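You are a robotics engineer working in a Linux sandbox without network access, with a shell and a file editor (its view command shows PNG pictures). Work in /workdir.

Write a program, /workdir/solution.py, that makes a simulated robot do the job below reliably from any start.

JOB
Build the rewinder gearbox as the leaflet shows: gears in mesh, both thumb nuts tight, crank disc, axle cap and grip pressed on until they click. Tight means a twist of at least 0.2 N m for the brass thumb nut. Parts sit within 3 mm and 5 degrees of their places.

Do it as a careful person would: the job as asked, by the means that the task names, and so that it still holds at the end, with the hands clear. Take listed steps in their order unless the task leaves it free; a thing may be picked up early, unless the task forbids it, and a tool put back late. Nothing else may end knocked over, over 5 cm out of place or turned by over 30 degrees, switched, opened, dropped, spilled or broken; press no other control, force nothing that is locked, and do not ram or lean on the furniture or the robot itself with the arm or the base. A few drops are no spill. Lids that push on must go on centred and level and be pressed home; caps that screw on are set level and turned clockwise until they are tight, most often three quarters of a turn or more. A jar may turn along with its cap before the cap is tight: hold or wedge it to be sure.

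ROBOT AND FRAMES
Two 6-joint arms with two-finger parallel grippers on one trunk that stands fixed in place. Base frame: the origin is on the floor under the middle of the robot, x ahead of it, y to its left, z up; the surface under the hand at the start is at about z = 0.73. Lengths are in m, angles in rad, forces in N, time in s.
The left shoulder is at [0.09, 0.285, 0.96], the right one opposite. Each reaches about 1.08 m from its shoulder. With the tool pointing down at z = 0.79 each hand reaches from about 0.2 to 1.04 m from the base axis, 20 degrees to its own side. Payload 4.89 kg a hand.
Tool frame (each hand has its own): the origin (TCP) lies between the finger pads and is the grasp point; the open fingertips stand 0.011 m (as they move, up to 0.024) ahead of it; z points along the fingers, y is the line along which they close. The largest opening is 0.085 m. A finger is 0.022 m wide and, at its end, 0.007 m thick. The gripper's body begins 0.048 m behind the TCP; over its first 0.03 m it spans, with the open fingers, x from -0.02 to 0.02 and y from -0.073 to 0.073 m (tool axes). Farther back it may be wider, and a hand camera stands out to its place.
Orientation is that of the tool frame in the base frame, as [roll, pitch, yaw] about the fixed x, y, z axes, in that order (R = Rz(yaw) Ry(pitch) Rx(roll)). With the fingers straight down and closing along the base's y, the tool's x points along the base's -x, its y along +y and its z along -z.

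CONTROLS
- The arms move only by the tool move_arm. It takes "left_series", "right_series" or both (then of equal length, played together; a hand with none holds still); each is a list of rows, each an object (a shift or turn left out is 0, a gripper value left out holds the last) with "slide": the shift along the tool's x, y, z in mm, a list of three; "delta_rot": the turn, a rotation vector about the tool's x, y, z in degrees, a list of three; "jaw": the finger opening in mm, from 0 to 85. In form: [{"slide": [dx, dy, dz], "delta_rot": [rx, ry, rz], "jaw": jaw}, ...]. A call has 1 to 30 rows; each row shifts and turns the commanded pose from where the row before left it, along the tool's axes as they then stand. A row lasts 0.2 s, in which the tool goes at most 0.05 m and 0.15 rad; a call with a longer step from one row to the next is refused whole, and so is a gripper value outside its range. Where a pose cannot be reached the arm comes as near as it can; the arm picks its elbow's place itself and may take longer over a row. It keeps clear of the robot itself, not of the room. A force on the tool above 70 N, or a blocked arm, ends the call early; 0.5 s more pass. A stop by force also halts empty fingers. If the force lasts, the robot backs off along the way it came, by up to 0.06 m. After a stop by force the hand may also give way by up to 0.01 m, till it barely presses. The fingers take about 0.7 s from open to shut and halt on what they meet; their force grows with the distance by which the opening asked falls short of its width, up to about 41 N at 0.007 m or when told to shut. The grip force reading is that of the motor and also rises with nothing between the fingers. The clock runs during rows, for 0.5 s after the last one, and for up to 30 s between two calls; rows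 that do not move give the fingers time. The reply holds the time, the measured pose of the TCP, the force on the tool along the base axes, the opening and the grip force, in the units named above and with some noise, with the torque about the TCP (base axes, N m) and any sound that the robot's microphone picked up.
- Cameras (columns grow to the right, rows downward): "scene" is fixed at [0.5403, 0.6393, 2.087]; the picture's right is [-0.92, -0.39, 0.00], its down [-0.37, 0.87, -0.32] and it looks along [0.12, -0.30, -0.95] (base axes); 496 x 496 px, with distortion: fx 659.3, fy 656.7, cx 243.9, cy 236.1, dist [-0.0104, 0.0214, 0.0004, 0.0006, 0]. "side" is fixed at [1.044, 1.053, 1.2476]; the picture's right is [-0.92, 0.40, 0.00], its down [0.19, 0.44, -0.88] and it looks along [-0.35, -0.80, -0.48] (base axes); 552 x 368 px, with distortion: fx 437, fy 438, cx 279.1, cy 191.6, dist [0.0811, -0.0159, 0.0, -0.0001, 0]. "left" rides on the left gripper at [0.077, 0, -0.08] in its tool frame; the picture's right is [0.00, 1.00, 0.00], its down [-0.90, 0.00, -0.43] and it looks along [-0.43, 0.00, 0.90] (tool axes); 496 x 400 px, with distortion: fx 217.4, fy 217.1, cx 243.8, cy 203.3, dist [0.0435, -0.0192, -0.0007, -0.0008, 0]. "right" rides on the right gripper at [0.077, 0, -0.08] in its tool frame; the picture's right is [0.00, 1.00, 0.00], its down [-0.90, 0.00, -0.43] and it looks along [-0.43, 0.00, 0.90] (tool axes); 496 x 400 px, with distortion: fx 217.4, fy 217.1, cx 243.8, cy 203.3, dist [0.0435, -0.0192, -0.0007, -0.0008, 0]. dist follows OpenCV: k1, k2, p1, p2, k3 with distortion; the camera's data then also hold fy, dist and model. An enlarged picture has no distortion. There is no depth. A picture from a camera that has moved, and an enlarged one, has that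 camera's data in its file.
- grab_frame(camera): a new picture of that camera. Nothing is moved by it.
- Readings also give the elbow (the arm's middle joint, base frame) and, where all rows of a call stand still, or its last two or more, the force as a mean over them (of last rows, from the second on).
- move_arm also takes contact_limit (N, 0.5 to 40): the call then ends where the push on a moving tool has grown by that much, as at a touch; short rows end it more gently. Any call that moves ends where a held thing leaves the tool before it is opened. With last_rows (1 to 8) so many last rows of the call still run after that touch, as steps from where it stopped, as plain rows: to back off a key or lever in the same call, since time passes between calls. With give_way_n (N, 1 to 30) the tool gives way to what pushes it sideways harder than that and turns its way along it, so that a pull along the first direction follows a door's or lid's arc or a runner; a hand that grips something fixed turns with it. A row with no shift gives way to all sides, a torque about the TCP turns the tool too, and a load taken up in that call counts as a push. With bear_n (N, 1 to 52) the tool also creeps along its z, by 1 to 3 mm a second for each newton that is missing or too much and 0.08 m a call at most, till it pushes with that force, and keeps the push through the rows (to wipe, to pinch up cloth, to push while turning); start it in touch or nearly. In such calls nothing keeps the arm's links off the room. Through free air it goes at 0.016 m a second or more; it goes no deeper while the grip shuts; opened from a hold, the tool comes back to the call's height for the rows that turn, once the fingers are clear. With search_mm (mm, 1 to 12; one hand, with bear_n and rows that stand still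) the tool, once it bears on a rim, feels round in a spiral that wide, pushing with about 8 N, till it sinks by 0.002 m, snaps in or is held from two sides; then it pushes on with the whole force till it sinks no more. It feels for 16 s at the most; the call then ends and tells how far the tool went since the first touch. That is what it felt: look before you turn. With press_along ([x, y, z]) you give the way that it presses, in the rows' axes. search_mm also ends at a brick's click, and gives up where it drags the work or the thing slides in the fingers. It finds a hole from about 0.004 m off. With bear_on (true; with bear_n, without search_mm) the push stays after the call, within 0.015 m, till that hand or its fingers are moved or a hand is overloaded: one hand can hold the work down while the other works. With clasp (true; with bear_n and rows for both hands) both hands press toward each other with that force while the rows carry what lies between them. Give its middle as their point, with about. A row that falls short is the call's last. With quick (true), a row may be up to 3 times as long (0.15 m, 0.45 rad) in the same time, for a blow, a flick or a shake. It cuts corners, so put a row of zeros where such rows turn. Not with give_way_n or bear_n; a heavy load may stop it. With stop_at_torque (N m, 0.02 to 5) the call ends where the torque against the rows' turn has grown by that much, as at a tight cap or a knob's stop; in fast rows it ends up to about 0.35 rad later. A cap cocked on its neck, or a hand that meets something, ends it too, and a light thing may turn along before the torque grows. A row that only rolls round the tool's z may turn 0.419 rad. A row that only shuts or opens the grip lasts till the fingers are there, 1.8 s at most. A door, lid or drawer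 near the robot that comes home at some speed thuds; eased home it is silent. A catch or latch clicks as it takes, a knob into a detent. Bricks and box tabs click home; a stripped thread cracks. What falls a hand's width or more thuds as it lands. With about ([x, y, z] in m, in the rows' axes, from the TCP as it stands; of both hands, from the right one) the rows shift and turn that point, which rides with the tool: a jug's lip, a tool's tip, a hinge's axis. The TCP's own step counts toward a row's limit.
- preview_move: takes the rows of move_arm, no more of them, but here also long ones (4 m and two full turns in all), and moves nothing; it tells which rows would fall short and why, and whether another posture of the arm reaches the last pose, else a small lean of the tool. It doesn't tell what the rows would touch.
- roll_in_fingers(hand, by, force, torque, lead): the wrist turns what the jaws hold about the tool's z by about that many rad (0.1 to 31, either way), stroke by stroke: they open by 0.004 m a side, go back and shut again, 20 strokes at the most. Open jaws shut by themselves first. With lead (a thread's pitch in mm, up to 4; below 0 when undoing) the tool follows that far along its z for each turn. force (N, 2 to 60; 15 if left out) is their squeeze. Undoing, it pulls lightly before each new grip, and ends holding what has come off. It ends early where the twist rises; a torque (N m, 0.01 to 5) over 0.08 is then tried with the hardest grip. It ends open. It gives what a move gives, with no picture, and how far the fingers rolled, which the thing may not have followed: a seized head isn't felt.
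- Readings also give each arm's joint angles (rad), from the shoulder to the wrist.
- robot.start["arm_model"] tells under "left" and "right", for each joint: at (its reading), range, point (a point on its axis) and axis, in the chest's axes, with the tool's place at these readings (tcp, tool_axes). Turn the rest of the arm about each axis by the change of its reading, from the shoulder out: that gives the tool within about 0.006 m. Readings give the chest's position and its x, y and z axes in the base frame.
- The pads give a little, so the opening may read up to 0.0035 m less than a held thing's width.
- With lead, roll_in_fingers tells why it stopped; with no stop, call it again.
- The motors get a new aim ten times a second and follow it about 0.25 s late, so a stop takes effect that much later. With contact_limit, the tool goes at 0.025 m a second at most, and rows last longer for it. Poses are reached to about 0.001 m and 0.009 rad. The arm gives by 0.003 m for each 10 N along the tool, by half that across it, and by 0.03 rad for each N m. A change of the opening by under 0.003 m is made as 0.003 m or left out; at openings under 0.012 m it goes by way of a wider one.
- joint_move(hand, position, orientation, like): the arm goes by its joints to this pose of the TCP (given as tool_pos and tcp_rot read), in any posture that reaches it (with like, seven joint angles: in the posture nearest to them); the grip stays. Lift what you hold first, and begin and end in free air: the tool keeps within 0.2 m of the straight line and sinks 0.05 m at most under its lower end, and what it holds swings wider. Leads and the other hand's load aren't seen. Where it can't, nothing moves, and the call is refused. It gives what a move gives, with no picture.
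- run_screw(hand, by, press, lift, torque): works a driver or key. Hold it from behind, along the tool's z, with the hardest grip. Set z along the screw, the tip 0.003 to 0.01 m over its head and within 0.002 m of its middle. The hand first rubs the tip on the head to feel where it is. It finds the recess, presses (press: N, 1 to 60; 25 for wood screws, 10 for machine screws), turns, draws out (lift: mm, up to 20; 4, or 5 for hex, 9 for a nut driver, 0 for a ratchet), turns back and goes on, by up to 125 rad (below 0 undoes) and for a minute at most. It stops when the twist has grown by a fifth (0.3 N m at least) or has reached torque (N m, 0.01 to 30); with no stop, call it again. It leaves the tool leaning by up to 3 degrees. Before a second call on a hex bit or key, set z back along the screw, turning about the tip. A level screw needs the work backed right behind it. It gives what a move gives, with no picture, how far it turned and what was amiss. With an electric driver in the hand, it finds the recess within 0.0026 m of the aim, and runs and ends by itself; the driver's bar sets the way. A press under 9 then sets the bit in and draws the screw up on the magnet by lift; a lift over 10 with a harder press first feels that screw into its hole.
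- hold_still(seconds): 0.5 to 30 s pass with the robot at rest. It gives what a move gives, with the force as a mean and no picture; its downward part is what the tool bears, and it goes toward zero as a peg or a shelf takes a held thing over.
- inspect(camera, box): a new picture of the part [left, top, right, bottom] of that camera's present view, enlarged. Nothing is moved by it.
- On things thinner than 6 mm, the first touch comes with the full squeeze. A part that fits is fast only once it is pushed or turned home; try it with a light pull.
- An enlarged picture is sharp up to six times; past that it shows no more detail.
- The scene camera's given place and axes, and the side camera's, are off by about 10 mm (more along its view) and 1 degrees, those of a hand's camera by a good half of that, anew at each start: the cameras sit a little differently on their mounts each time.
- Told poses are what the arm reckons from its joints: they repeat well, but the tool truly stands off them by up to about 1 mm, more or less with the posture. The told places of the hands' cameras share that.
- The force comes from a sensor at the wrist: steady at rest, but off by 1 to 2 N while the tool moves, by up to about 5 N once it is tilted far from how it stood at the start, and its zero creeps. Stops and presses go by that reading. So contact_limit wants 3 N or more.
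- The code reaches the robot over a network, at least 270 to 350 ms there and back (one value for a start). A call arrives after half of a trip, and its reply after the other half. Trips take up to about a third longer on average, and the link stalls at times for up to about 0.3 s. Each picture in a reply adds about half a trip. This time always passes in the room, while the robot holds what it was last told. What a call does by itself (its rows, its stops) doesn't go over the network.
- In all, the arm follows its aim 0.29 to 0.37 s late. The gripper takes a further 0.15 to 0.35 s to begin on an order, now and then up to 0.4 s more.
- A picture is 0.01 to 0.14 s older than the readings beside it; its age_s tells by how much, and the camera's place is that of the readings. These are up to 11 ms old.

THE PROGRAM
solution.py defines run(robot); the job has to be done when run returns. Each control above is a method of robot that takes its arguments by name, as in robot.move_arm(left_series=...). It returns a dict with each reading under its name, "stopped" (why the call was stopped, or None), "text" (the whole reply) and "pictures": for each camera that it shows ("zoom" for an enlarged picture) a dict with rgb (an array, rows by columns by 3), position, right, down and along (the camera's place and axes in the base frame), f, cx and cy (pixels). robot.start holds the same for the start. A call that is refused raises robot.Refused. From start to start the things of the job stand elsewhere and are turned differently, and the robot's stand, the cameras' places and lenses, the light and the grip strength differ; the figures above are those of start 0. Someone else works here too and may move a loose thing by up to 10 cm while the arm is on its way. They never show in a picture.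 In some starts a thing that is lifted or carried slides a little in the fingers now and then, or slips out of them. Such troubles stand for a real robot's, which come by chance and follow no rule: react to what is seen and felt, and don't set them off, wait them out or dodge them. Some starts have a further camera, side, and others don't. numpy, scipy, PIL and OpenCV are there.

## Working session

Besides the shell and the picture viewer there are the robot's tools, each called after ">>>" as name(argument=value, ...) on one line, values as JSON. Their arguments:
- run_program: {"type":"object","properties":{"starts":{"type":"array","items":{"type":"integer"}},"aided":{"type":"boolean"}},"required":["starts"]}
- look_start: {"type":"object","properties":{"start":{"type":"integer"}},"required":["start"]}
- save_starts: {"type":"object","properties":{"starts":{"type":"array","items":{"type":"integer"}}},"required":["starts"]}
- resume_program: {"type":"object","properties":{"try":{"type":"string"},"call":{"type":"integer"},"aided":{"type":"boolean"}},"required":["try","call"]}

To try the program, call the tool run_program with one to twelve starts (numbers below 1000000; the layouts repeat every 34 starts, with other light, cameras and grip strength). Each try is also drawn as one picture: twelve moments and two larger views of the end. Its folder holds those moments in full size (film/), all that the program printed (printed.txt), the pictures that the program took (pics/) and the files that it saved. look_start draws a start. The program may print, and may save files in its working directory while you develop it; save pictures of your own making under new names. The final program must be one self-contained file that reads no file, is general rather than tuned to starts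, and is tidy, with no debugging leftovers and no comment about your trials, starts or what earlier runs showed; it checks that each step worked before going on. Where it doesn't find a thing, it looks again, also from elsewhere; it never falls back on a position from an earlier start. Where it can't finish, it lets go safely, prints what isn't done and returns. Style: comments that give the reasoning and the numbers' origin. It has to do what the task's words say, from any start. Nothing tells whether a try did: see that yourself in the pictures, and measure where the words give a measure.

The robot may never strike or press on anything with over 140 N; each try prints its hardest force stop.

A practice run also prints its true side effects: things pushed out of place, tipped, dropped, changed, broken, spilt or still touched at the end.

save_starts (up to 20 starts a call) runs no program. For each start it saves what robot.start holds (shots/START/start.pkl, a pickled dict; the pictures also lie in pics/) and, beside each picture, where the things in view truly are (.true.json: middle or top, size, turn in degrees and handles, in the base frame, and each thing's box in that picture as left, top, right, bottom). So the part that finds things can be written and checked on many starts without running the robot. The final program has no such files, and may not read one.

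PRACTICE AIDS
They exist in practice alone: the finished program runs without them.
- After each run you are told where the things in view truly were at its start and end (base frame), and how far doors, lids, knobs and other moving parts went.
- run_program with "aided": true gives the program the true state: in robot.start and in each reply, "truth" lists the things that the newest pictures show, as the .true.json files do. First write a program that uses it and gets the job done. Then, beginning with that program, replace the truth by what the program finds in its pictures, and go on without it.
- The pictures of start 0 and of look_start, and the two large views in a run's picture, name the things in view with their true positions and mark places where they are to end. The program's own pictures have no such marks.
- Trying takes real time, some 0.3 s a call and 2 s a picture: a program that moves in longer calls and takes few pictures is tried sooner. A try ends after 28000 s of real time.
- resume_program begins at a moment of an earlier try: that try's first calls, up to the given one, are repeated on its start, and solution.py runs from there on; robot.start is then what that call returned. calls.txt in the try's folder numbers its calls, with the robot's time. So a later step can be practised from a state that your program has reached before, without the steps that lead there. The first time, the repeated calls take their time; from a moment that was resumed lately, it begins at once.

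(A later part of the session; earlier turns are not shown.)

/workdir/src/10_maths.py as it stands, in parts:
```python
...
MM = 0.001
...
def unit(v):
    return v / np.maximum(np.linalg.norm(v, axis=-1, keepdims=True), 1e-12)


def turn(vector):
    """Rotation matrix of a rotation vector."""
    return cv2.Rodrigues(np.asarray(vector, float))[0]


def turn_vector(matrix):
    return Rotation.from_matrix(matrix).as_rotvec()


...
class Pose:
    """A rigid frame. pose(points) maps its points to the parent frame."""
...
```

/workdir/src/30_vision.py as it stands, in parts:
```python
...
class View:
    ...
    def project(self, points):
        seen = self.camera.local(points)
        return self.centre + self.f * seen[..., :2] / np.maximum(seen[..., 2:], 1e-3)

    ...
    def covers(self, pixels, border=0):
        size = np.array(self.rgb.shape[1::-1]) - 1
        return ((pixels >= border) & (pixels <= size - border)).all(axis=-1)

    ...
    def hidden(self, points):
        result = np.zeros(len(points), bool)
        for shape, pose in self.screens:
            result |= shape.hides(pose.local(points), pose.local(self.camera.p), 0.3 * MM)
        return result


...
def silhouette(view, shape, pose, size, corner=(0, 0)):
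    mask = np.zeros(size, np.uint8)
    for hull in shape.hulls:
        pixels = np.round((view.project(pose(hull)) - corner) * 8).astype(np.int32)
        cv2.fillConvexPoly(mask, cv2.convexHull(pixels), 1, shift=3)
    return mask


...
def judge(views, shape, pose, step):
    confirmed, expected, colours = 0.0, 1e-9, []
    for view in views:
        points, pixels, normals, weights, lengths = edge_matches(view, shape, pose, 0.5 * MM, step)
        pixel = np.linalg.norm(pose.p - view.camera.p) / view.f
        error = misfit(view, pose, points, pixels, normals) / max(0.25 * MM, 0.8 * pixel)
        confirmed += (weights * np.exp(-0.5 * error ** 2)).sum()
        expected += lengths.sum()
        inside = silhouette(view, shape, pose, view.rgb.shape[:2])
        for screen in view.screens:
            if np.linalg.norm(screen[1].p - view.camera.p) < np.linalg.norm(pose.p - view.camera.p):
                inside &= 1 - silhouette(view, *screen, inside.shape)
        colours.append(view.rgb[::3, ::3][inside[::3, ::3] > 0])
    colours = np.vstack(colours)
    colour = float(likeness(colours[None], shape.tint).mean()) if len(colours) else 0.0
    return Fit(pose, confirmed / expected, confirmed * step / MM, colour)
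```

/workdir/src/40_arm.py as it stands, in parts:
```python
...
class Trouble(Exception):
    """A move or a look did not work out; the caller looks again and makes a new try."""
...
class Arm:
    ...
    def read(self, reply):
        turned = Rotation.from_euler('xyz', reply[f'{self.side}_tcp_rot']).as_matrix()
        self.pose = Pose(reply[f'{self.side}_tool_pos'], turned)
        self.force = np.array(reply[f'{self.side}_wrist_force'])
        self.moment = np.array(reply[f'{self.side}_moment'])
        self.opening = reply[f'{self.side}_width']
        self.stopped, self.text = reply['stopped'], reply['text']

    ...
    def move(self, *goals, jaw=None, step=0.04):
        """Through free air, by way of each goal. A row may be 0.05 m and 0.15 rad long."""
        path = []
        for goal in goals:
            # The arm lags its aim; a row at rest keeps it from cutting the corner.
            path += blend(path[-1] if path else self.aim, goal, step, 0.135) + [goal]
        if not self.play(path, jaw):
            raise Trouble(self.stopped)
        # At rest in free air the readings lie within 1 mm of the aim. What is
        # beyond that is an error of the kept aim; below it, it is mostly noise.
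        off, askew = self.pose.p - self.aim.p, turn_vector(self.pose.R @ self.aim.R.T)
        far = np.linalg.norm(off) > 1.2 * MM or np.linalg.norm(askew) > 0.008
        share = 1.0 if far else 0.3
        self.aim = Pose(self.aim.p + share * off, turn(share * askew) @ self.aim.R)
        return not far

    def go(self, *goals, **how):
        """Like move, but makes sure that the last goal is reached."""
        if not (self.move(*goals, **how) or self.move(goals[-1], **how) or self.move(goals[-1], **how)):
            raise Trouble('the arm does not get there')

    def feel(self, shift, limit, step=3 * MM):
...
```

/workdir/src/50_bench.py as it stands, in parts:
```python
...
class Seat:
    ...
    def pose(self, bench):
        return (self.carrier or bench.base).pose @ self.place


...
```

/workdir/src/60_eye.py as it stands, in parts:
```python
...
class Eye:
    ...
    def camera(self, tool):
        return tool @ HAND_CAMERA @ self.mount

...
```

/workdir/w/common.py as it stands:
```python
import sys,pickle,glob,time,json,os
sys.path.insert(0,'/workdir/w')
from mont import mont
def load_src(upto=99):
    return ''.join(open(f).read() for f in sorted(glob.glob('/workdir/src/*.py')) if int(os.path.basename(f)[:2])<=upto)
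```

```bash
cd /workdir && cat src/70_worker.py src/80_handler.py
```

```text
# ---------------------------------------------------------------------------
# Getting about, and keeping track of the parts
# ---------------------------------------------------------------------------

# Both hands out of the scene camera's sight of the board, and a high place from which all is in reach.
RIGHT_PARK = np.array([0.33, -0.25, 1.2])
LEFT_PARKS = (Pose((0.25, 0.75, 1.05), pointing(0.7)), Pose((0.25, 0.12, 1.15), pointing(-0.7)))
HUB = Pose((0.58, 0.42, 1.02), pointing(0))
# The hand's turn and lean, and the base's place in the tool's frame (mm), for measuring the camera's mount.
MOUNT_LOOKS = ((0, 0, (0, 0, 180)), (0, 0, (50, 110, 130)), (0, 0, (50, -110, 130)), (0, -.4, (0, 0, 140)),
               (-1.3, 0, (-40, 0, 130)), (-1.3, .3, (60, 0, 150)), (-2.6, 0, (70, 0, 130)), (-2.6, -.4, (0, 0, 130)),
               (0, .3, (0, 0, 150)), (1.3, 0, (70, 0, 130)), (2.6, 0, (30, 90, 130)), (2.6, -.4, (30, -70, 130)))
# The board and the table around it, in squares (middle, half side) of the board's frame.
PATCHES = [((x, y), (0.125, 0.125)) for x in (-0.375, -0.125, 0.125, 0.375) for y in (-0.2, 0.05)]


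def levelled(pose, z=None):
    return Pose((*pose.p[:2], pose.p[2] if z is None else z), turn(UP * bearing(pose.R[:, 0])))


def family(kind):
    """The kinds that the scene camera can mistake for this one."""
    return (SHORT, MEDIUM, TALL) if kind.tint == 'white' else (kind,)


class Surveyor:
    """Moves the left hand clear of all that is known, and finds things with the two cameras."""

    def __init__(self, robot):
        self.robot = robot
        self.arm = Arm(robot, 'left')
        self.eye = Eye(robot, self.arm)
        self.bench = None
        self.scene_error = Pose()     # takes the scene camera from its told pose to its true one
        self.load = None              # the part in the hand; its pose is in the tool's frame
        self.empty = []               # (tint, place) where a close look showed nothing

    def room(self, tool, opening):
        room = self.bench.room(tool, opening)
        if self.load:
            room = min(room, self.bench.gaps((tool @ self.load.pose)(self.load.kind.skin)).min())
        return room

    def is_clear(self, route, openings):
        """A way must keep 12 mm from everything, less only near its ends."""
        start, goal = self.arm.aim, route[-1]
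        path = [pose for a, b in zip([start] + route, route) for pose in blend(a, b, 12 * MM, 0.1)]
        if not all(Posture(pose).possible(-0.002) for pose in path):
            return False
        for opening in openings:
            ends = [(end, self.room(end, opening)) for end in (start, goal)]
            for pose in path:
                need = min(12 * MM, *(room - MM + 0.15 * np.linalg.norm(pose.p - end.p) for end, room in ends))
                if self.room(pose, opening) < need:
                    return False
        return True

    def travel(self, goal, jaw=None):
        """Go by the lowest way that is clear, so that a part that slips out does not fall far."""
        start = self.arm.aim
        routes = [[goal]]
        for height in self.bench.top + np.array([0.06, 0.09, 0.12, 0.16, 0.22]):
            rise = [max(height - pose.p[2], 0) for pose in (start, goal)]
            routes.append([start.shifted(UP * rise[0]), goal.shifted(UP * rise[1]), goal])
            routes.append([backed(start, rise[0]), backed(goal, rise[1]), goal])
        routes += [[route[0], HUB, *route[1:]] for route in routes[3:]]
        for route in routes:
            if self.is_clear(route, {self.arm.opening, jaw or self.arm.opening}):
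                return self.arm.go(*route, jaw=jaw, step=0.025 if self.load else 0.04)
        raise Trouble('no clear way')

    def scene_views(self):
        """The whole picture of the scene camera, and 16 enlarged tiles that overlap a little."""
        side = self.robot.start['pictures']['scene']['rgb'].shape[0]
        corners = np.linspace(0, side - side // 4 - 6, 4)
        boxes = [[0, 0, side, side]] + [[x, y, x + side // 4 + 6, y + side // 4 + 6] for x in corners for y in corners]
        views = [view_of(self.robot.inspect(camera='scene', box=box)['pictures']['zoom']) for box in boxes]
        for view in views:
            view.camera = self.scene_error @ view.told
        return views[0], views[1:]

    def mosaic(self, tiles, board):
        for tile in tiles:
            tile.camera = self.scene_error @ tile.told
        return from_above(tiles, board((0, -0.05, BOARD.height)), (0.54, 0.32), 0.6 * MM, bearing(board.R[:, 0]))

    def survey(self):
        """Find the board and the base, take the cameras' errors out, and note where the parts seem to be."""
        right = Arm(self.robot, 'right')
        right.play([Pose(p, right.aim.R) for p in np.linspace(right.aim.p, RIGHT_PARK, 16)[1:]])
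        for park in LEFT_PARKS:
            self.arm.go(park)
            self.scene_error = Pose()
            whole, tiles = self.scene_views()
            seen = find_board(whole, tiles)
            if not seen:
                continue
            board = levelled(seen, TABLE_HEIGHT)
            self.scene_error = board @ seen.inverse()
            for guess in find_long(self.mosaic(tiles, board), BASE, board, 0)[:2]:
                self.bench = Bench(board, guess.pose)
                if self.measure_mount():
                    change = levelled(self.bench.base.pose) @ guess.pose.inverse()
                    self.scene_error = change @ self.scene_error
                    self.bench.board.pose = change @ board
                    return self.note_parts([(self.mosaic(tiles, self.bench.board.pose), PATCHES)], LOOSE_KINDS)
            self.arm.go(HUB)
        raise Trouble('the base was not found')

    def measure_mount(self):
        """Look at the base from all round. Gives its pose and the error of the camera's mount."""
        bench, looks = self.bench, []
        bench.base.sure = False
        self.eye.mount = Pose()
        self.arm.go(HUB)
        for turned, lean, stand in MOUNT_LOOKS:
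            base = bench.base.pose
            point = base(UP * 18 * MM)
            heading, outward = Posture(Pose(point, DOWNWARD)).azimuth, level(bearing(point - SHOULDER) + np.pi / 2)
            axes = (turn(-outward * more) @ leaning(heading + turned, lean) for more in np.arange(0, 1, 0.05))
            tools = (Pose(point - R @ stand * MM, R) for R in axes)
            tool = next((t for t in tools if Posture(t).possible(0.005) and bench.room(t, OPEN) > 15 * MM), None)
            if not tool:
                continue
            self.travel(tool, OPEN)
            view = self.eye.zoom(base(BASE.corners), 10 * MM if looks else 30 * MM)
            guess = search([view], BASE, [turn(UP * a * DEG) @ base.R for a in (-2, 0, 2)], base(BASE.middle),
                           20 * MM if looks else 45 * MM, base.p[2] + PLUS_MINUS * 12 * MM)[0]
            fit = refine([view], BASE, guess, (5, 3, 2, 1.2, 0.7, 0.4, 0.3), stiff((50, 50, 20), (1, 1, 9)))
            if fit.share > 0.4:
                looks.append((view, edge_matches(view, BASE, fit.pose, 0.4 * MM, 1.5 * MM)))
                self.eye.mount, bench.base.pose, error = fit_mount(looks, self.eye.mount,
                                                                   base if looks[1:] else fit.pose)
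        if len(looks) < 5 or error > 0.5 * MM:
            return False
        bench.base.pose = levelled(right_way_round([view for view, _ in looks], BASE, bench.base.pose))
        bench.base.sure = True
        return True

    def missing(self, kind):
        """How many of the kind's family are neither mounted, nor in the hand, nor seen from close by."""
        known = [t for t in [*self.bench.loose, *self.bench.mounted, self.load] if t and t.sure]
        return sum(k.count - sum(t.kind is k for t in known) for k in family(kind))

    def is_new(self, kind, middle):
        """Whether a sighting is not of a known thing, of the leaflet's drawings or of a place found empty."""
        bench = self.bench
        others = [t for t in bench.loose + bench.mounted if t.kind.tint == kind.tint or t.sure and t in bench.loose]
        return (bench.board.pose.local(middle)[1] < LEAFLET_FOOT.p[1] + 13 * MM
                and all(t.kind.distance(t.pose.local(middle)) > (3 if t.kind.tint != kind.tint else 7) * MM
                        for t in others)
                and all(tint != kind.tint or np.linalg.norm((place - middle)[:2]) > 12 * MM
                        for tint, place in self.empty))

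    def note_parts(self, looks, kinds, on_base=False):
        """Put the likeliest places of the missing parts on the bench. A look is a view and its patches."""
        bench, board = self.bench, self.bench.board.pose
        for kind in kinds:
            wanted = self.missing(kind) - sum(not t.sure and t.kind in family(kind) for t in bench.loose)
            found = []
            for view, patches in looks if wanted > 0 else ():
                if kind is BRIDGE:
                    found += [(fit.score, fit.pose) for fit in find_long(view, BRIDGE, board, 9 * MM)]
                else:
                    found += sightings(view, kind, board, patches)
            for _, pose in sorted(found, key=lambda f: -f[0]):
                middle = pose(kind.middle)
                if wanted and self.is_new(kind, middle) and (on_base or not self.over_base(middle)):
                    bench.loose.append(Thing(kind, pose, sure=False))
                    wanted -= 1

    def over_base(self, point, margin=0.0):
        return (np.abs(self.bench.base.pose.local(point)[:2]) < BASE.boxes[0, 2:4] + margin).all()

    def screens(self, thing, distance=0.1):
        return [t for t in self.bench.near(thing.middle, distance) if t is not thing and t.sure] + self.in_hand()

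    def in_hand(self):
        return [Thing(self.load.kind, self.arm.aim @ self.load.pose)] if self.load else []

    def close_look(self, thing, margin):
        return self.eye.zoom(thing.pose(thing.kind.corners), margin, self.screens(thing))

    def examine(self, thing):
        """Look at a loose part from two sides, or three. It ends sure, or is struck off the bench."""
        bench, views = self.bench, []
        thing.sure = False
        floor = (bench.table - 3 * MM, bench.top + (60 if self.over_base(thing.middle, 15 * MM) else 11) * MM)

        def possible(kind, pose):
            return bench.gaps(pose(kind.skin), skip=bench.loose).min() > -4.5 * MM

        for _ in range(3):
            self.travel(self.eye.viewpoint(bench, thing, [view.camera.p - thing.middle for view in views]))
            views.append(self.close_look(thing, 22 * MM))
            if len(views) < 2:
                continue
            kind, fit = identify(views[-2:], family(thing.kind), thing.middle, 22 * MM, floor, possible)
            twins = [t for t in bench.loose + bench.mounted if t.sure and t.kind.tint == kind.tint
                     and np.linalg.norm(t.middle - fit.pose(kind.middle)) < 6 * MM]
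            if twins or fit.colour < 0.1 or fit.share < 0.2:
                break
            if fit.share > 0.42 and possible(kind, fit.pose):
                thing.kind, thing.pose, thing.sure, thing.views = kind, fit.pose, True, views[-2:]
                if kind is BRIDGE and lowest(BRIDGE, fit.pose) > bench.top + 6 * MM:
                    bench.rests = bench.rests or [Thing(RESTS, fit.pose)]
                return
            thing.pose = fit.pose.shifted(fit.pose(kind.middle) - fit.pose(thing.kind.middle))
        bench.loose.remove(thing)
        self.empty.append((thing.kind.tint, thing.middle))

    def examine_all(self):
        while any(not t.sure for t in self.bench.loose):
            self.examine(min((t for t in self.bench.loose if not t.sure),
                             key=lambda t: np.linalg.norm(t.middle - self.arm.aim.p)))

    def looks_from_afar(self):
        self.travel(LEFT_PARKS[0])
        return [(self.mosaic(self.scene_views()[1], self.bench.board.pose), PATCHES)]

    def looks_from_above(self):
        """The hand's camera over each patch in turn; it sees what is hidden from the scene camera."""
        looks = []
        for middle, half in PATCHES:
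            point = self.bench.board.pose((*middle, BOARD.height))
            heading, outward = Posture(Pose(point, DOWNWARD)).azimuth, level(bearing(point - SHOULDER) + np.pi / 2)
            tools = (Pose(point - R @ (0.06, 0, 0.2), R)
                     for R in (pointing(heading, -outward * lean) for lean in np.arange(0, 1, 0.1)))
            tool = next((t for t in tools if Posture(t).possible(0.01) and self.room(t, OPEN) > 15 * MM), None)
            if tool:
                self.travel(tool)
                looks.append((self.eye.zoom(point, 1.3 * half[0]), [(middle, half)]))
        return looks

    def locate(self, kind):
        """A loose part of this kind that has been seen from close by. Searches till there is one."""
        bench, looks = self.bench, None
        for take_looks in (None, self.looks_from_afar, None, None, self.looks_from_above, None, None):
            if take_looks:
                looks = take_looks()
            if looks:
                self.note_parts(looks, [kind], on_base=True)
            self.examine_all()
            found = [t for t in bench.loose if t.kind is kind]
            if found:
                self.empty = []
                return min(found, key=lambda t: t.tilt + np.linalg.norm(t.middle - SHOULDER))
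            if self.missing(kind) <= 0:
                # The family is complete without it, so one of the others was misjudged or has been moved.
                for thing in bench.loose:
                    thing.sure &= thing.kind not in family(kind)
        self.empty = []
        raise Trouble(f'the {kind.name} was not found')

    def base_views(self):
        """The base in two or three enlarged pictures, as far as the camera has it in view."""
        base, views = self.bench.base, []
        for x in (-80, 0, 80):
            piece = base.pose(np.array([(x + a, b, 8) for a in (-40, 40) for b in (-35, 35)]) * MM)
            if self.eye.lens.covers(self.eye.pixels(self.arm.aim, piece)).sum() >= 2:
                views.append(self.eye.zoom(piece, 8 * MM, self.screens(base)))
        return views

    def track_base(self):
        """Take the base's pose anew from where the hand is. Returns whether it lies about where it did."""
        bench, views = self.bench, self.base_views()
        pose, weights = bench.base.pose, stiff((5, 5, 0.7), (0.15, 0.15, 3))
        fit = refine(views, BASE, pose, (2.5, 1.5, 0.8, 0.5, 0.3), weights)
        if fit.share < 0.5:
            guess = search(views, BASE, [turn(UP * a * DEG) @ pose.R for a in range(-12, 13, 2)], pose(BASE.middle),
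                           25 * MM, pose.p[2] + PLUS_MINUS * MM)[0]
            fit = best([fit, refine(views, BASE, levelled(guess, pose.p[2]), (4, 2.5, 1.5, 0.8, 0.5, 0.3), weights)])
        if fit.share > 0.42:
            bench.base_is_at(levelled(fit.pose))
        return fit.share > 0.42

    def find_base(self):
        """Track the base from a free place; if it has been moved far, the scene camera looks for it first."""
        bench = self.bench
        for attempt in range(3):
            if attempt:
                view, _ = self.looks_from_afar()[0]
                fits = find_long(view, BASE, bench.board.pose, 0)[attempt - 1:attempt]
                if fits:
                    bench.base_is_at(levelled(fits[0].pose, bench.base.pose.p[2]))
            self.travel(self.eye.viewpoint(bench, bench.base, []))
            if self.track_base():
                return
        raise Trouble('the base was not found')


# ---------------------------------------------------------------------------
# Taking parts up and setting them down
# ---------------------------------------------------------------------------

TOUCH = 4.5        # N: over the 1 to 2 N that the force is off by in motion, under the 5 to 7 N that slide the base


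class Handler(Surveyor):
    def __init__(self, robot):
        super().__init__(robot)
        self.grasp = None             # the grasp on the load
        self.setbacks = 0             # in the present step
        self.chance = np.random.default_rng(0)

    def whim(self):
        return 4 * self.setbacks * self.chance.random()

    def trace_board(self, thing):
        """Where a part lies near the board's edge, the close views of it also tell just where the edge runs."""
        board = self.bench.board
        off_edge = np.abs(np.abs(board.pose.local(thing.middle)[:2]) - BOARD.boxes[0, 2:4]).min()
        if off_edge < thing.kind.extent + 25 * MM:
            for view in thing.views:
                view.screens = [screen for screen in view.screens if screen[0] is not BOARD] + [(thing.kind, thing.pose)]
            fit = refine(thing.views, BOARD, board.pose, (4, 2.5, 1.5, 0.8), stiff((4, 4, 0.5), (0.01, 0.01, 0.2)), MM)
            if fit.share > 0.3:
                board.pose = levelled(fit.pose, board.pose.p[2])

    def pick(self, thing, grasp):
        """Take the part and lift it clear. A last look shows whether it is still there, and just where."""
        arm, kind = self.arm, thing.kind
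        self.travel(backed(grasp.tool, BACK_OFF), grasp.opening)
        view = self.close_look(thing, 6 * MM)
        fit = refine([view], kind, thing.pose, (1.5, 0.8, 0.5, 0.3), stiff((3, 3, 0.4), (0.1, 0.1, 3)))
        shift = (fit.pose(kind.middle) - thing.middle) * (1, 1, 0)
        if fit.share < 0.4 or np.linalg.norm(shift) > 2.5 * MM:
            thing.sure = False
            return False
        thing.pose = thing.pose.shifted(shift)
        short = arm.feel(grasp.tool.p + shift - arm.aim.p, TOUCH, 4 * MM)
        if short < 1.5 * MM:
            arm.set_jaw(0)
            # The pads give by up to 3.5 mm. A tube taken by its ends may swing round between them.
            if abs(arm.opening - grasp.width) < 4.5 * MM or (grasp.width not in kind.holds and arm.opening > 6 * MM):
                self.bench.loose.remove(thing)
                self.load, self.grasp = Thing(kind, centred(kind, arm.aim.inverse() @ thing.pose)), grasp
                rise = self.bench.top + 80 * MM - lowest(kind, thing.pose) if self.over_base(thing.middle) else 25 * MM
                lifted = arm.aim.shifted(UP * rise)
                arm.move(lifted if Posture(lifted).possible() else backed(arm.aim, BACK_OFF), step=0.012)
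                return True
            arm.set_jaw(grasp.opening)
        thing.sure = False
        self.setbacks += 1
        arm.move(backed(arm.aim, BACK_OFF))
        return False

    def let_go(self, play, away):
        """Open by play and back off by the shift away. Returns the part where it was let go."""
        thing = self.in_hand()[0]
        self.arm.set_jaw(min(self.arm.opening + play, OPEN))
        self.load = None
        self.arm.move(self.arm.aim.shifted(away), step=0.012)
        return thing

    def set_down(self):
        """Put the load on a free place of the board, upright if the grasp allows."""
        tool = plan_set_down(self.bench, self.load.kind, self.load.pose, self.grasp.width, self.grasp.lean)
        if not tool:
            raise Trouble('no free place on the board')
        self.travel(tool.shifted(UP * 25 * MM))
        self.arm.feel(-UP * 26.5 * MM, TOUCH - 1, 2 * MM)
        thing = self.let_go(12 * MM, -BACK_OFF * self.arm.aim.axis)
        thing.pose = thing.pose.shifted(UP * (self.bench.top - lowest(thing.kind, thing.pose)))
        thing.sure = False
        self.bench.loose.append(thing)

    def restage(self, thing):
        """Move a part that lies, leans, is far off or is hemmed in; failing that, one that is in the way."""
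        bench = self.bench
        beside = sorted(set(bench.near(thing.middle, 0.06)) & set(bench.loose) - {thing},
                        key=lambda t: np.linalg.norm(t.middle - thing.middle))
        for part in [thing] + beside:
            def onward(grasp):
                held = centred(part.kind, grasp.tool.inverse() @ part.pose)
                return 0 if plan_set_down(bench, part.kind, held, grasp.width, grasp.lean, [part]) else None

            self.trace_board(part)
            grasp = plan_grasp(bench, part, False, onward, self.whim)
            if grasp:
                return self.pick(part, grasp) and self.set_down()
        thing.sure = False
        raise Trouble(f'no way to take the {thing.kind.name}')

    def fetch(self, seat):
        """Take the part for this seat along its axis, after setting it up for that if need be."""
        for _ in range(8):
            thing, plans = self.locate(seat.kind), {}

            def onward(grasp):
                held = grasp.tool.inverse() @ thing.pose
                key = (grasp.width, round(held.p[2] / MM)) if seat.kind.round else grasp
                if key not in plans:
                    plans[key] = plan_seating(self.bench, seat, held, grasp.width)
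                return plans[key] and plans[key][0]

            self.trace_board(thing)
            grasp = thing.tilt < 3 * DEG and plan_grasp(self.bench, thing, True, onward, self.whim)
            if not grasp:
                self.restage(thing)
            elif self.pick(thing, grasp):
                return
        raise Trouble(f'the {seat.kind.name} could not be taken')

    def measure_load(self):
        """Look how the load sits in the fingers. Returns its pose in the room, or None if it can't be made out.

        One view tells the part's bearing well but its distance poorly. So the fit is held to where
        the part was taken across the fingers, and is free along them, which is the way it slides.
        """
        kind = self.load.kind
        guess = self.in_hand()[0]
        views = [self.eye.zoom(guess.pose(kind.corners), 8 * MM)]
        tool = tool_of(views[0])
        pose = tool @ self.load.pose
        weights = stiff((0.35, 1.5, 4), (1, 2, 9), tool.R)
        fit = best(refine(views, kind, start, (1.5, 0.8, 0.5, 0.3), weights) for start in phases(kind, pose))
        if fit.share < 0.6:
            leans = [turn(tool.R[:, 1] * a * DEG) @ pose.R for a in range(-24, 25, 6)]
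            floor = lowest(kind, pose) + np.array([-16, 3]) * MM
            for guess in search(views, kind, leans, pose(kind.middle), MM, floor, keep=3):
                fit = best([fit] + [refine(views, kind, start, stiffness=weights) for start in phases(kind, guess)])
        if fit.share < 0.35:
            return None
        self.load.pose = tool.inverse() @ fit.pose
        return fit.pose
```

```bash
cd /workdir && cat src/90_builder.py x/dev.py x/r1.py w/mk.py w/mont.py; ls runs w x
```

```text
# ---------------------------------------------------------------------------
# Building the gearbox
# ---------------------------------------------------------------------------

HOVER = 5 * MM     # a part's foot over the tip of its pin while it is lined up

# The leaflet's steps, with the heights (mm over the base's foot) of each part's foot and of its pin's tip.
STEPS = (Seat(RED, PINS[0], 9, 55),
         Seat(SHORT, PINS[1], 9, 55), Seat(YELLOW, PINS[1], 18, 55),
         Seat(MEDIUM, PINS[2], 9, 55), Seat(GREEN, PINS[2], 27, 55),
         Seat(TALL, PINS[3], 9, 70), Seat(BLUE, PINS[3], 36, 70),
         Seat(PILLAR, STUDS[0], 8, 62), Seat(PILLAR, STUDS[1], 8, 62), Seat(BRIDGE, 0, 46, 70),
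         Seat(NUT, STUDS[0], 52, 62), Seat(NUT, STUDS[1], 52, 62),
         Seat(DISC, PINS[3], 54, 70), Seat(CAP, PINS[3], 63, 70), Seat(GRIP, PINS[3] + CRANK, 63, 82))


class Builder(Handler):
    def line_up(self, seat):
        """Bring the load's foot over its pin, by what the camera shows of both. Returns the height to let go at."""
        bench, arm = self.bench, self.arm
        for attempt in range(3):
            plan = plan_seating(bench, seat, self.load.pose, self.grasp.width)
            if not plan:
                raise Trouble(f'no room to put the {seat.kind.name} on')
            _, seated, lift = plan
            # It may hang lower than it did, so it arrives 12 mm higher than it is lined up.
            upright = Pose(self.load.pose.p, swing(self.load.pose.axis, -UP) @ self.load.pose.R)
            self.travel(seated.shifted(UP * (seat.rise + HOVER + 12 * MM)) @ upright.inverse())
            before = bench.base.pose
            if not self.track_base():
                self.find_base()
            elif np.linalg.norm(before(BASE.corners) - bench.base.pose(BASE.corners), axis=1).max() < 6 * MM:
                break
        for attempt in range(5):
            part = self.measure_load()
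            if not part or angle_between(self.load.pose.axis, -UP) > 6 * DEG:
                self.set_down()
                raise Trouble(f'the {seat.kind.name} has shifted in the fingers')
            goal = seat.pose(bench).shifted(UP * (seat.rise + HOVER))
            if seat.kind.round:
                goal.R = swing(part.axis, UP) @ part.R
            off = goal(seat.kind.corners) - part(seat.kind.corners)
            if np.abs(off[:, :2]).max() < 0.35 * MM and np.abs(off[:, 2]).max() < 1.5 * MM or attempt == 4:
                return lift, part.p[2] - seat.pose(bench).p[2]
            # Each correction ends going down, as the part will go on, so that the joints' play is taken up alike.
            aim = goal @ part.inverse() @ arm.aim
            arm.move(aim.shifted(UP * 5 * MM), aim, step=0.006)

    def ease(self, free):
        """Give way to the sideways force beyond the reading free; the arm yields 0.15 mm to a newton."""
        return np.clip((self.arm.force - free) * (1, 1, 0) * 0.15 * MM, -MM, MM)

    def lower(self, seat):
        """Thread the load on its pin and take it down as far as it goes."""
        arm = self.arm
        for attempt in range(3):
            lift, height = self.line_up(seat)
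            free, bottom = arm.force, arm.aim.p[2] - height

            def down():
                arm.feel(UP * min(bottom + lift - 0.5 * MM - arm.aim.p[2], -0.5 * MM), TOUCH, 2 * MM)
                return arm.aim.p[2] - bottom

            height = down()
            if height < seat.entry - 3 * MM:
                break
            if attempt == 0:
                arm.move(arm.aim.shifted(UP * 15 * MM))
                continue
            arm.play([arm.aim] * 2, bear_n=5, search_mm=4)
            height = arm.aim.p[2] - bottom
            if height < seat.entry - 2 * MM:
                break
            arm.move(arm.aim.shifted(UP * 15 * MM))
        else:
            self.set_down()
            raise Trouble(f'the {seat.kind.name} does not go on its pin')
        # It stops short where it binds, or where tooth meets tooth: ease it, turn it by a part of a tooth, go on.
        for twist in (5, 5, -15, -5, 12.5):
            if height < lift + 1.5 * MM:
                break
            eased = arm.aim.shifted(self.ease(free) + UP * 1.5 * MM)
            pin = seat.pose(self.bench).p
            arm.move(eased, eased.turned(turn(UP * twist * DEG * bool(seat.kind.teeth)), pin))
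            height = down()
        return height

    def inspect_seat(self, seat):
        """The part on this seat's pin as a close look finds it, or None."""
        bench, kind = self.bench, seat.kind
        ghost = Thing(kind, seat.pose(bench))
        self.travel(self.eye.viewpoint(bench, ghost, [UP]))
        if not self.track_base():
            self.find_base()
            ghost.pose = seat.pose(bench)
            self.travel(self.eye.viewpoint(bench, ghost, [UP]))
        pose = ghost.pose = seat.pose(bench)
        views = [self.eye.zoom(np.vstack([pose(kind.corners), pose(kind.corners + UP * seat.rise / 2)]), 5 * MM,
                               [t for t in self.screens(ghost)])]
        ways = [pose.R @ R for R in (spins(10) if kind is DISC else [np.eye(3)])]
        guess = search(views, kind, ways, pose(kind.middle), 0, pose.p[2] + np.array([-2 * MM, seat.rise]))[0]
        fit = best(refine(views, kind, start, (1.5, 0.8, 0.5, 0.3), stiff((0.2, 0.2, 9), (1, 1, 9)))
                   for coarse in (guess, pose) for start in phases(kind, coarse))
        return Thing(kind, fit.pose) if fit.share > 0.4 and fit.colour > 0.1 else None

    def mount(self, seat):
        if not self.load:
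            self.fetch(seat)
        self.lower(seat)
        self.let_go(8 * MM, UP * (seat.rise + 15 * MM))
        thing = self.inspect_seat(seat)
        if not thing:
            raise Trouble(f'the {seat.kind.name} is not on its pin')
        if thing.pose.p[2] - seat.pose(self.bench).p[2] > 2 * MM:
            self.bench.loose.append(thing)
            raise Trouble(f'the {seat.kind.name} sits high')
        self.bench.mounted.append(thing)

    def recover(self):
        """After a trouble: feel whether the load is still there, and rise into free air."""
        arm = self.arm
        arm.read(self.robot.hold_still(seconds=1))
        arm.aim = arm.pose
        if self.load and arm.opening < 4 * MM:
            self.load = None
        if not self.load:
            arm.set_jaw(max(arm.opening, 20 * MM))
        if self.room(arm.aim, arm.opening) < 10 * MM:
            arm.move(backed(arm.aim, 0.05), step=0.012)

    def step(self, seat):
        self.setbacks = 0
        for _ in range(8):
            try:
                return self.mount(seat)
            except Trouble:
                self.setbacks += 1
                self.recover()
        raise Trouble(f'the {seat.kind.name} is not mounted')
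# ---- development harness (never part of the final file) ----
import pickle,time,copyreg,traceback,os,sys
np.set_printoptions(precision=2,suppress=True,linewidth=200)
KINDS={k.name:k for k in (BASE,BRIDGE,RED,YELLOW,GREEN,BLUE,SHORT,MEDIUM,TALL,PILLAR,NUT,DISC,CAP,GRIP,BOARD,LEAFLET,RESTS)}
LOG=open('log.txt','w'); SHOT=[0]
class Spy:
    def __init__(s,r): s.r=r; s.start=r.start; s.n=0; s.Refused=r.Refused; s.clock=r.start.get('clock',0); s.truth=r.start.get('truth')
    def __getattr__(s,name):
        f=getattr(s.r,name)
        def call(**k):
            d=f(**k); s.n+=1; s.clock=d.get('clock',s.clock); s.truth=d.get('truth',s.truth)
            extra=[l for l in d['text'].split('\n') if l and not l.startswith(('left_','right_','chest','clock','truth','left joints','right joints','stopped'))] if name!='inspect' else []
            if (d.get('stopped') and 'as much as was asked' not in d['stopped']) or extra: log('   ~',name,{a:b for a,b in k.items() if 'series' not in a},d.get('stopped'),extra)
            return d
        return call
SPY=[None]
def log(*a):
    print('%d %.0fs'%(SPY[0].n,SPY[0].clock),*a,file=LOG,flush=True)
def draw(views,shape,pose,tag):
    ims=[]
    for v in views:
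        im=cv2.resize(v.rgb[...,::-1],None,fx=1,fy=1).copy()
        for u in outline(v,shape,pose,0.001 if shape.extent<0.1 else 0.002)[1]:
            x,y=np.round(u).astype(int)
            if 0<=x<im.shape[1] and 0<=y<im.shape[0]: im[y:y+2,x:x+2]=(255,255,0) if shape.tint not in('blue','green') else (0,255,255)
        ims.append(cv2.copyMakeBorder(im,0,max(0,400-im.shape[0]),0,0,0)[:400])
    os.makedirs('ov',exist_ok=True); cv2.imwrite('ov/%04d_%s.jpg'%(SPY[0].n,tag),np.hstack(ims))
FITS=[]
_refine=refine
def refine(views,shape,pose,*a,**k):
    f=_refine(views,shape,pose,*a,**k); FITS.append((views,shape,f)); del FITS[:-60]; return f
def bestfit(kind):
    c=[x for x in FITS if x[1] is kind and x[0] is FITS[-1][0]] or FITS[-1:]; return max(c,key=lambda x:x[2].score)
def hook(cls,name,after=None,before=None):
    f=getattr(cls,name)
    def g(self,*a,**k):
        st=before(self,*a) if before else None
        try: r=f(self,*a,**k)
        except Trouble as e:
            if not hasattr(e,'seen'): e.seen=1; log('TROUBLE in',name,e); ERR.append(str(e)[:40])
            raise
        if after: after(self,r,st,*a)
        return r
    setattr(cls,name,g)
ERR=[]
def a_exam(w,r,st,t):
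    v,k,f=FITS[-1]; log('examine',k.name,'sure' if t.sure else 'GONE','%.2f/%.2f'%(f.share,f.colour),f.pose(k.middle)*1e3,'tilt %.0f low %.1f'%(angle_between(f.pose.axis,UP)/DEG,lowest(k,f.pose)*1e3-730)); draw(v,k,f.pose,'ex')
def a_pick(w,r,st,t,g):
    v,k,f=FITS[-1]; log('pick',k.name,r,'%.2f'%f.share,'shift',(f.pose(k.middle)-st)*1e3,'tilt %.0f lean %.0f w %.1f/%.1f'%(angle_between(g.tool.axis,-UP)/DEG,g.lean/DEG,g.width*1e3,w.arm.opening*1e3),w.load and w.load.pose.p*1e3); draw(v,k,f.pose,'pick')
    if not r: ERR.append('pick '+k.name)
def a_load(w,r,st):
    v,k,f=bestfit(w.load.kind); log('  load','%.2f'%f.share,w.load.pose.p*1e3,'axis',w.load.pose.axis[:2]/DEG,'at',r and w.bench.base.pose.local(r.p)*1e3, '' if k.round or not r else 'yaw %.2f'%(wrap(bearing(r.R[:,0])-bearing(w.bench.base.pose.R[:,0]))/DEG)); draw(v,k,f.pose,'load')
def a_track(w,r,st):
    v,k,f=bestfit(BASE); log('  base',r,'%.2f'%f.share,len(v),st.local(f.pose.p)*1e3,turn_vector(st.R.T@f.pose.R)/DEG); draw(v,k,f.pose,'base')
def a_seat(w,r,st,seat):
    v,k,f=bestfit(seat.kind); log('seat',k.name,bool(r),'%.2f/%.2f'%(f.share,f.colour),seat.pose(w.bench).local(f.pose.p)*1e3,'tilt %.1f'%(angle_between(f.pose.axis,UP)/DEG)); draw(v,k,f.pose,'seat')
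hook(Surveyor,'examine',a_exam); hook(Handler,'pick',a_pick,lambda w,t,g:t.middle); hook(Handler,'measure_load',a_load); hook(Surveyor,'track_base',a_track,lambda w:w.bench.base.pose)
hook(Builder,'inspect_seat',a_seat); hook(Builder,'lower',lambda w,r,st,seat:log('lower',seat.kind.name,'%.1f'%(r*1e3)))
hook(Handler,'set_down',lambda w,r,st:log('set down',w.bench.loose[-1].middle*1e3,'tilt %.0f'%(w.bench.loose[-1].tilt/DEG)))
hook(Arm,'feel',lambda a,r,st,shift,*x:log('  feel %.1f left %.1f'%(np.linalg.norm(shift)*1e3,r*1e3),'dF',a.force-st),lambda a,*x:a.force)
hook(Builder,'mount'); hook(Surveyor,'travel'); hook(Surveyor,'looks_from_afar',lambda *a:log('AFAR')); hook(Surveyor,'looks_from_above',lambda *a:log('ABOVE'))
_go=Arm.go
def go(a,*goals,**k):
    try: return _go(a,*goals,**k)
    except Trouble:
        P=Posture(goals[-1]); log('go failed',goals[-1].p*1e3,goals[-1].axis,'off',(a.pose.p-goals[-1].p)*1e3,turn_vector(a.pose.R@goals[-1].R.T)/DEG,'stretch %.3f roll %.2f in %.2f'%(P.stretch,P.roll,P.inward)); raise
Arm.go=go
pk=lambda P:(P.p,P.R)
def save(w,i,tag=''):
    th=lambda t:(t.kind.name,pk(t.pose),t.sure,[(v.rgb,pk(v.camera),v.f,v.centre,pk(v.told)) for v in t.views] if i==0 else [])
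    b=w.bench; pickle.dump(dict(n=SPY[0].n,i=i,board=pk(b.board.pose),base=pk(b.base.pose),rests=[th(t) for t in b.rests],loose=[th(t) for t in b.loose],mounted=[th(t) for t in b.mounted],mount=pk(w.eye.mount),scene=pk(w.scene_error),aim=pk(w.arm.aim),
      load=w.load and th(w.load),grasp=w.grasp and (w.grasp.width,w.grasp.opening,w.grasp.lean)),open('state%d.pkl'%SPY[0].n,'wb')); log('=== STEP',i,tag,'state%d'%SPY[0].n)
def restore(robot,path):
    S=pickle.load(open(path,'rb')); robot.start=dict(robot.start); robot.start['pictures']=pickle.load(open('/workdir/shots/0/start.pkl','rb'))['pictures']
    if 'left_tool_pos' not in robot.start: robot.start.update({k:v for k,v in robot.hold_still(seconds=0.5).items() if k!='pictures'})
    w=Builder(robot); th=lambda t:Thing(KINDS[t[0]],Pose(*t[1]),t[2]); b=w.bench=Bench(Pose(*S['board']),Pose(*S['base']))
    b.rests,b.loose,b.mounted=[[th(t) for t in S[k]] for k in('rests','loose','mounted')]; w.eye.mount=Pose(*S['mount']); w.scene_error=Pose(*S['scene']); w.arm.aim=Pose(*S['aim'])
    if S['load']: w.load=th(S['load']); w.grasp=Grasp(None,*S['grasp'],0)
    robot.n+=S['n']; return w,S['i']
def run(robot):
    robot=SPY[0]=Spy(robot); w=Builder(robot); i=-1
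    try:
        w.survey(); log('survey',w.bench.base.pose.p*1e3,w.eye.mount.p*1e3,turn_vector(w.eye.mount.R)/DEG); w.examine_all()
        for i,seat in enumerate(STEPS[:10]):
            save(w,i,seat.kind.name); w.step(seat)
        save(w,10); i=10
    except Exception as e:
        log(traceback.format_exc()); print(repr(e))
    print('steps',i,ERR)
import sys; sys.path.insert(0,'/workdir/w')
from common import load_src
s=load_src(int(sys.argv[1]))+''.join('\n\n'+open(f).read() for f in sys.argv[2:])
compile(s,'solution.py','exec'); open('/workdir/solution.py','w').write(s)
import sys, cv2, numpy as np
def mont(files, cols, scale=1.0, out='/workdir/w/m.png', labels=None):
    ims=[cv2.imread(f) if isinstance(f,str) else f for f in files]
    ims=[cv2.resize(i,None,fx=scale,fy=scale,interpolation=cv2.INTER_AREA if scale<1 else cv2.INTER_CUBIC) if scale!=1 else i.copy() for i in ims]
    h=max(i.shape[0] for i in ims); w=max(i.shape[1] for i in ims)
    rows=(len(ims)+cols-1)//cols
    M=np.zeros((rows*h,cols*w,3),np.uint8)
    for k,i in enumerate(ims):
        if labels: 
            cv2.putText(i,str(labels[k]),(3,14),0,0.5,(0,0,0),3); cv2.putText(i,str(labels[k]),(3,14),0,0.5,(0,255,255),1)
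        M[k//cols*h:k//cols*h+i.shape[0],k%cols*w:k%cols*w+i.shape[1]]=i
    cv2.imwrite(out,M)
if __name__=='__main__':
    mont(sys.argv[4:],int(sys.argv[2]),float(sys.argv[3]),sys.argv[1],[f.split('/')[-1][:-4] for f in sys.argv[4:]])
runs:
004_start25
006_start33
007_start6
008_start1
008_start16
008_start19
008_start2
008_start22
008_start23
008_start24
008_start27
008_start28
008_start30
008_start4
008_start9
009_start1
009_start21
009_start22
009_start28
009_start3
009_start4
010_start28
010_start3
010_start6
011_start6

w:
a1.py
a2.py
a3.py
a4.py
a5.py
a6.py
a7.py
b1.py
b2.py
b3.py
c1.py
c2.py
c3.py
cal1.pkl
cal16.pkl
cal19.pkl
cal2.pkl
cal22.pkl
cal23.pkl
cal24.pkl
cal27.pkl
cal28.pkl
cal30.pkl
cal4.pkl
cal9.pkl
common.py
d1.py
d2.py
d3.py
d4.py
he33.npy
id1.png
id21.png
id22.png
id28.png
id3.png
id4.png
m.png
m2.png
m3.png
mk.py
mont.py
o1.txt
o2.txt
scenes0.png
scenes1.png
scenes2.png
tab.py
viz.py

x:
dev.py
e1.py
e2.py
e3.py
e4.py
lib0.py
r1.py
```

```bash
cd /workdir && python3 - <<'EOF'
import re
def sub(path, old, new):
    s=open(path).read(); assert s.count(old)==1,(path,old,s.count(old)); open(path,'w').write(s.replace(old,new))
sub('src/30_vision.py', """        inside = silhouette(view, shape, pose, view.rgb.shape[:2])
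        for screen in view.screens:
            if np.linalg.norm(screen[1].p - view.camera.p) < np.linalg.norm(pose.p - view.camera.p):
                inside &= 1 - silhouette(view, *screen, inside.shape)
        colours.append(view.rgb[::3, ::3][inside[::3, ::3] > 0])
""", """        # The colour is taken just inside the edges, since the rest may be hidden.
        inside = view.project(pose(points + 1.2 * MM * unit(shape.middle - points)))
        column, row = np.round(inside[view.covers(inside)]).astype(int).T
        colours.append(view.rgb[row, column])
""")
sub('src/40_arm.py', """        # At rest in free air the readings lie within 1 mm of the aim. What is
        # beyond that is an error of the kept aim; below it, it is mostly noise.
        off, askew = self.pose.p - self.aim.p, turn_vector(self.pose.R @ self.aim.R.T)
        far = np.linalg.norm(off) > 1.2 * MM or np.linalg.norm(askew) > 0.008
        share = 1.0 if far else 0.3
        self.aim = Pose(self.aim.p + share * off, turn(share * askew) @ self.aim.R)
        return not far

    def go(self, *goals, **how):
        \"\"\"Like move, but makes sure that the last goal is reached.\"\"\"
        if not (self.move(*goals, **how) or self.move(goals[-1], **how) or self.move(goals[-1], **how)):
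            raise Trouble('the arm does not get there')
""", """        # The steps were reckoned from the kept aim, and from now on they are from the true pose.
        self.aim = self.pose

    def go(self, *goals, **how):
        \"\"\"Like move, but makes sure that the last goal is reached. The arm is good to 1 mm and 0.009 rad.\"\"\"
        for slack in (1, 1, 2.5):
            self.move(*goals, **how)
            goals = goals[-1:]
            if (np.linalg.norm(self.pose.p - goals[0].p) < 1.3 * MM * slack
                    and np.linalg.norm(turn_vector(self.pose.R @ goals[0].R.T)) < 0.012 * slack):
                return
        raise Trouble('the arm does not get there')
""")
EOF
cat x/e4.py; cat runs/011_start6/printed.txt | head -50
```

```text
import pickle
def run(robot):
    L=Arm(robot,'left'); R=Arm(robot,'right'); R.play([Pose(p,R.aim.R) for p in np.linspace(R.aim.p,RIGHT_PARK,16)[1:]])
    d=robot.move_arm(left_series=[{}]); print(list(d['pictures'].keys()))
    rng=np.random.default_rng(0); out=[]
    def told():
        return tool_of(view_of(robot.inspect(camera='left',box=[200,160,283,227])['pictures']['zoom']))
    for P in (Pose((0.77,0.37,0.87),pointing(0.8)),Pose((0.93,0.25,0.87),pointing(-2.3))):
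        L.play(blend(L.aim,P.shifted(UP*0.03),0.04,0.135)); L.play([P.shifted(UP*0.015),P,P])
        for mode in (0,1,2):
            for k in range(9):
                c=np.r_[rng.normal(0,0.6,2),0]*MM; Q=L.aim.shifted(c)
                if mode==0: L.play([Q,Q])
                elif mode==1: L.play([Q.shifted(UP*0.005),Q.shifted(UP*0.005),Q,Q])
                else: L.play([Q.shifted(UP*0.005),Q.shifted(UP*0.005),Q,Q]) if k%3==0 else L.play([L.aim.shifted(-UP*0.002*j) for j in (1,2,3)],contact_limit=5)
                T=told(); out.append((mode,L.aim.p,L.aim.R,T.p,T.R,L.pose.p,L.pose.R,L.force))
    pickle.dump(out,open('log.pkl','wb'))
[]
```

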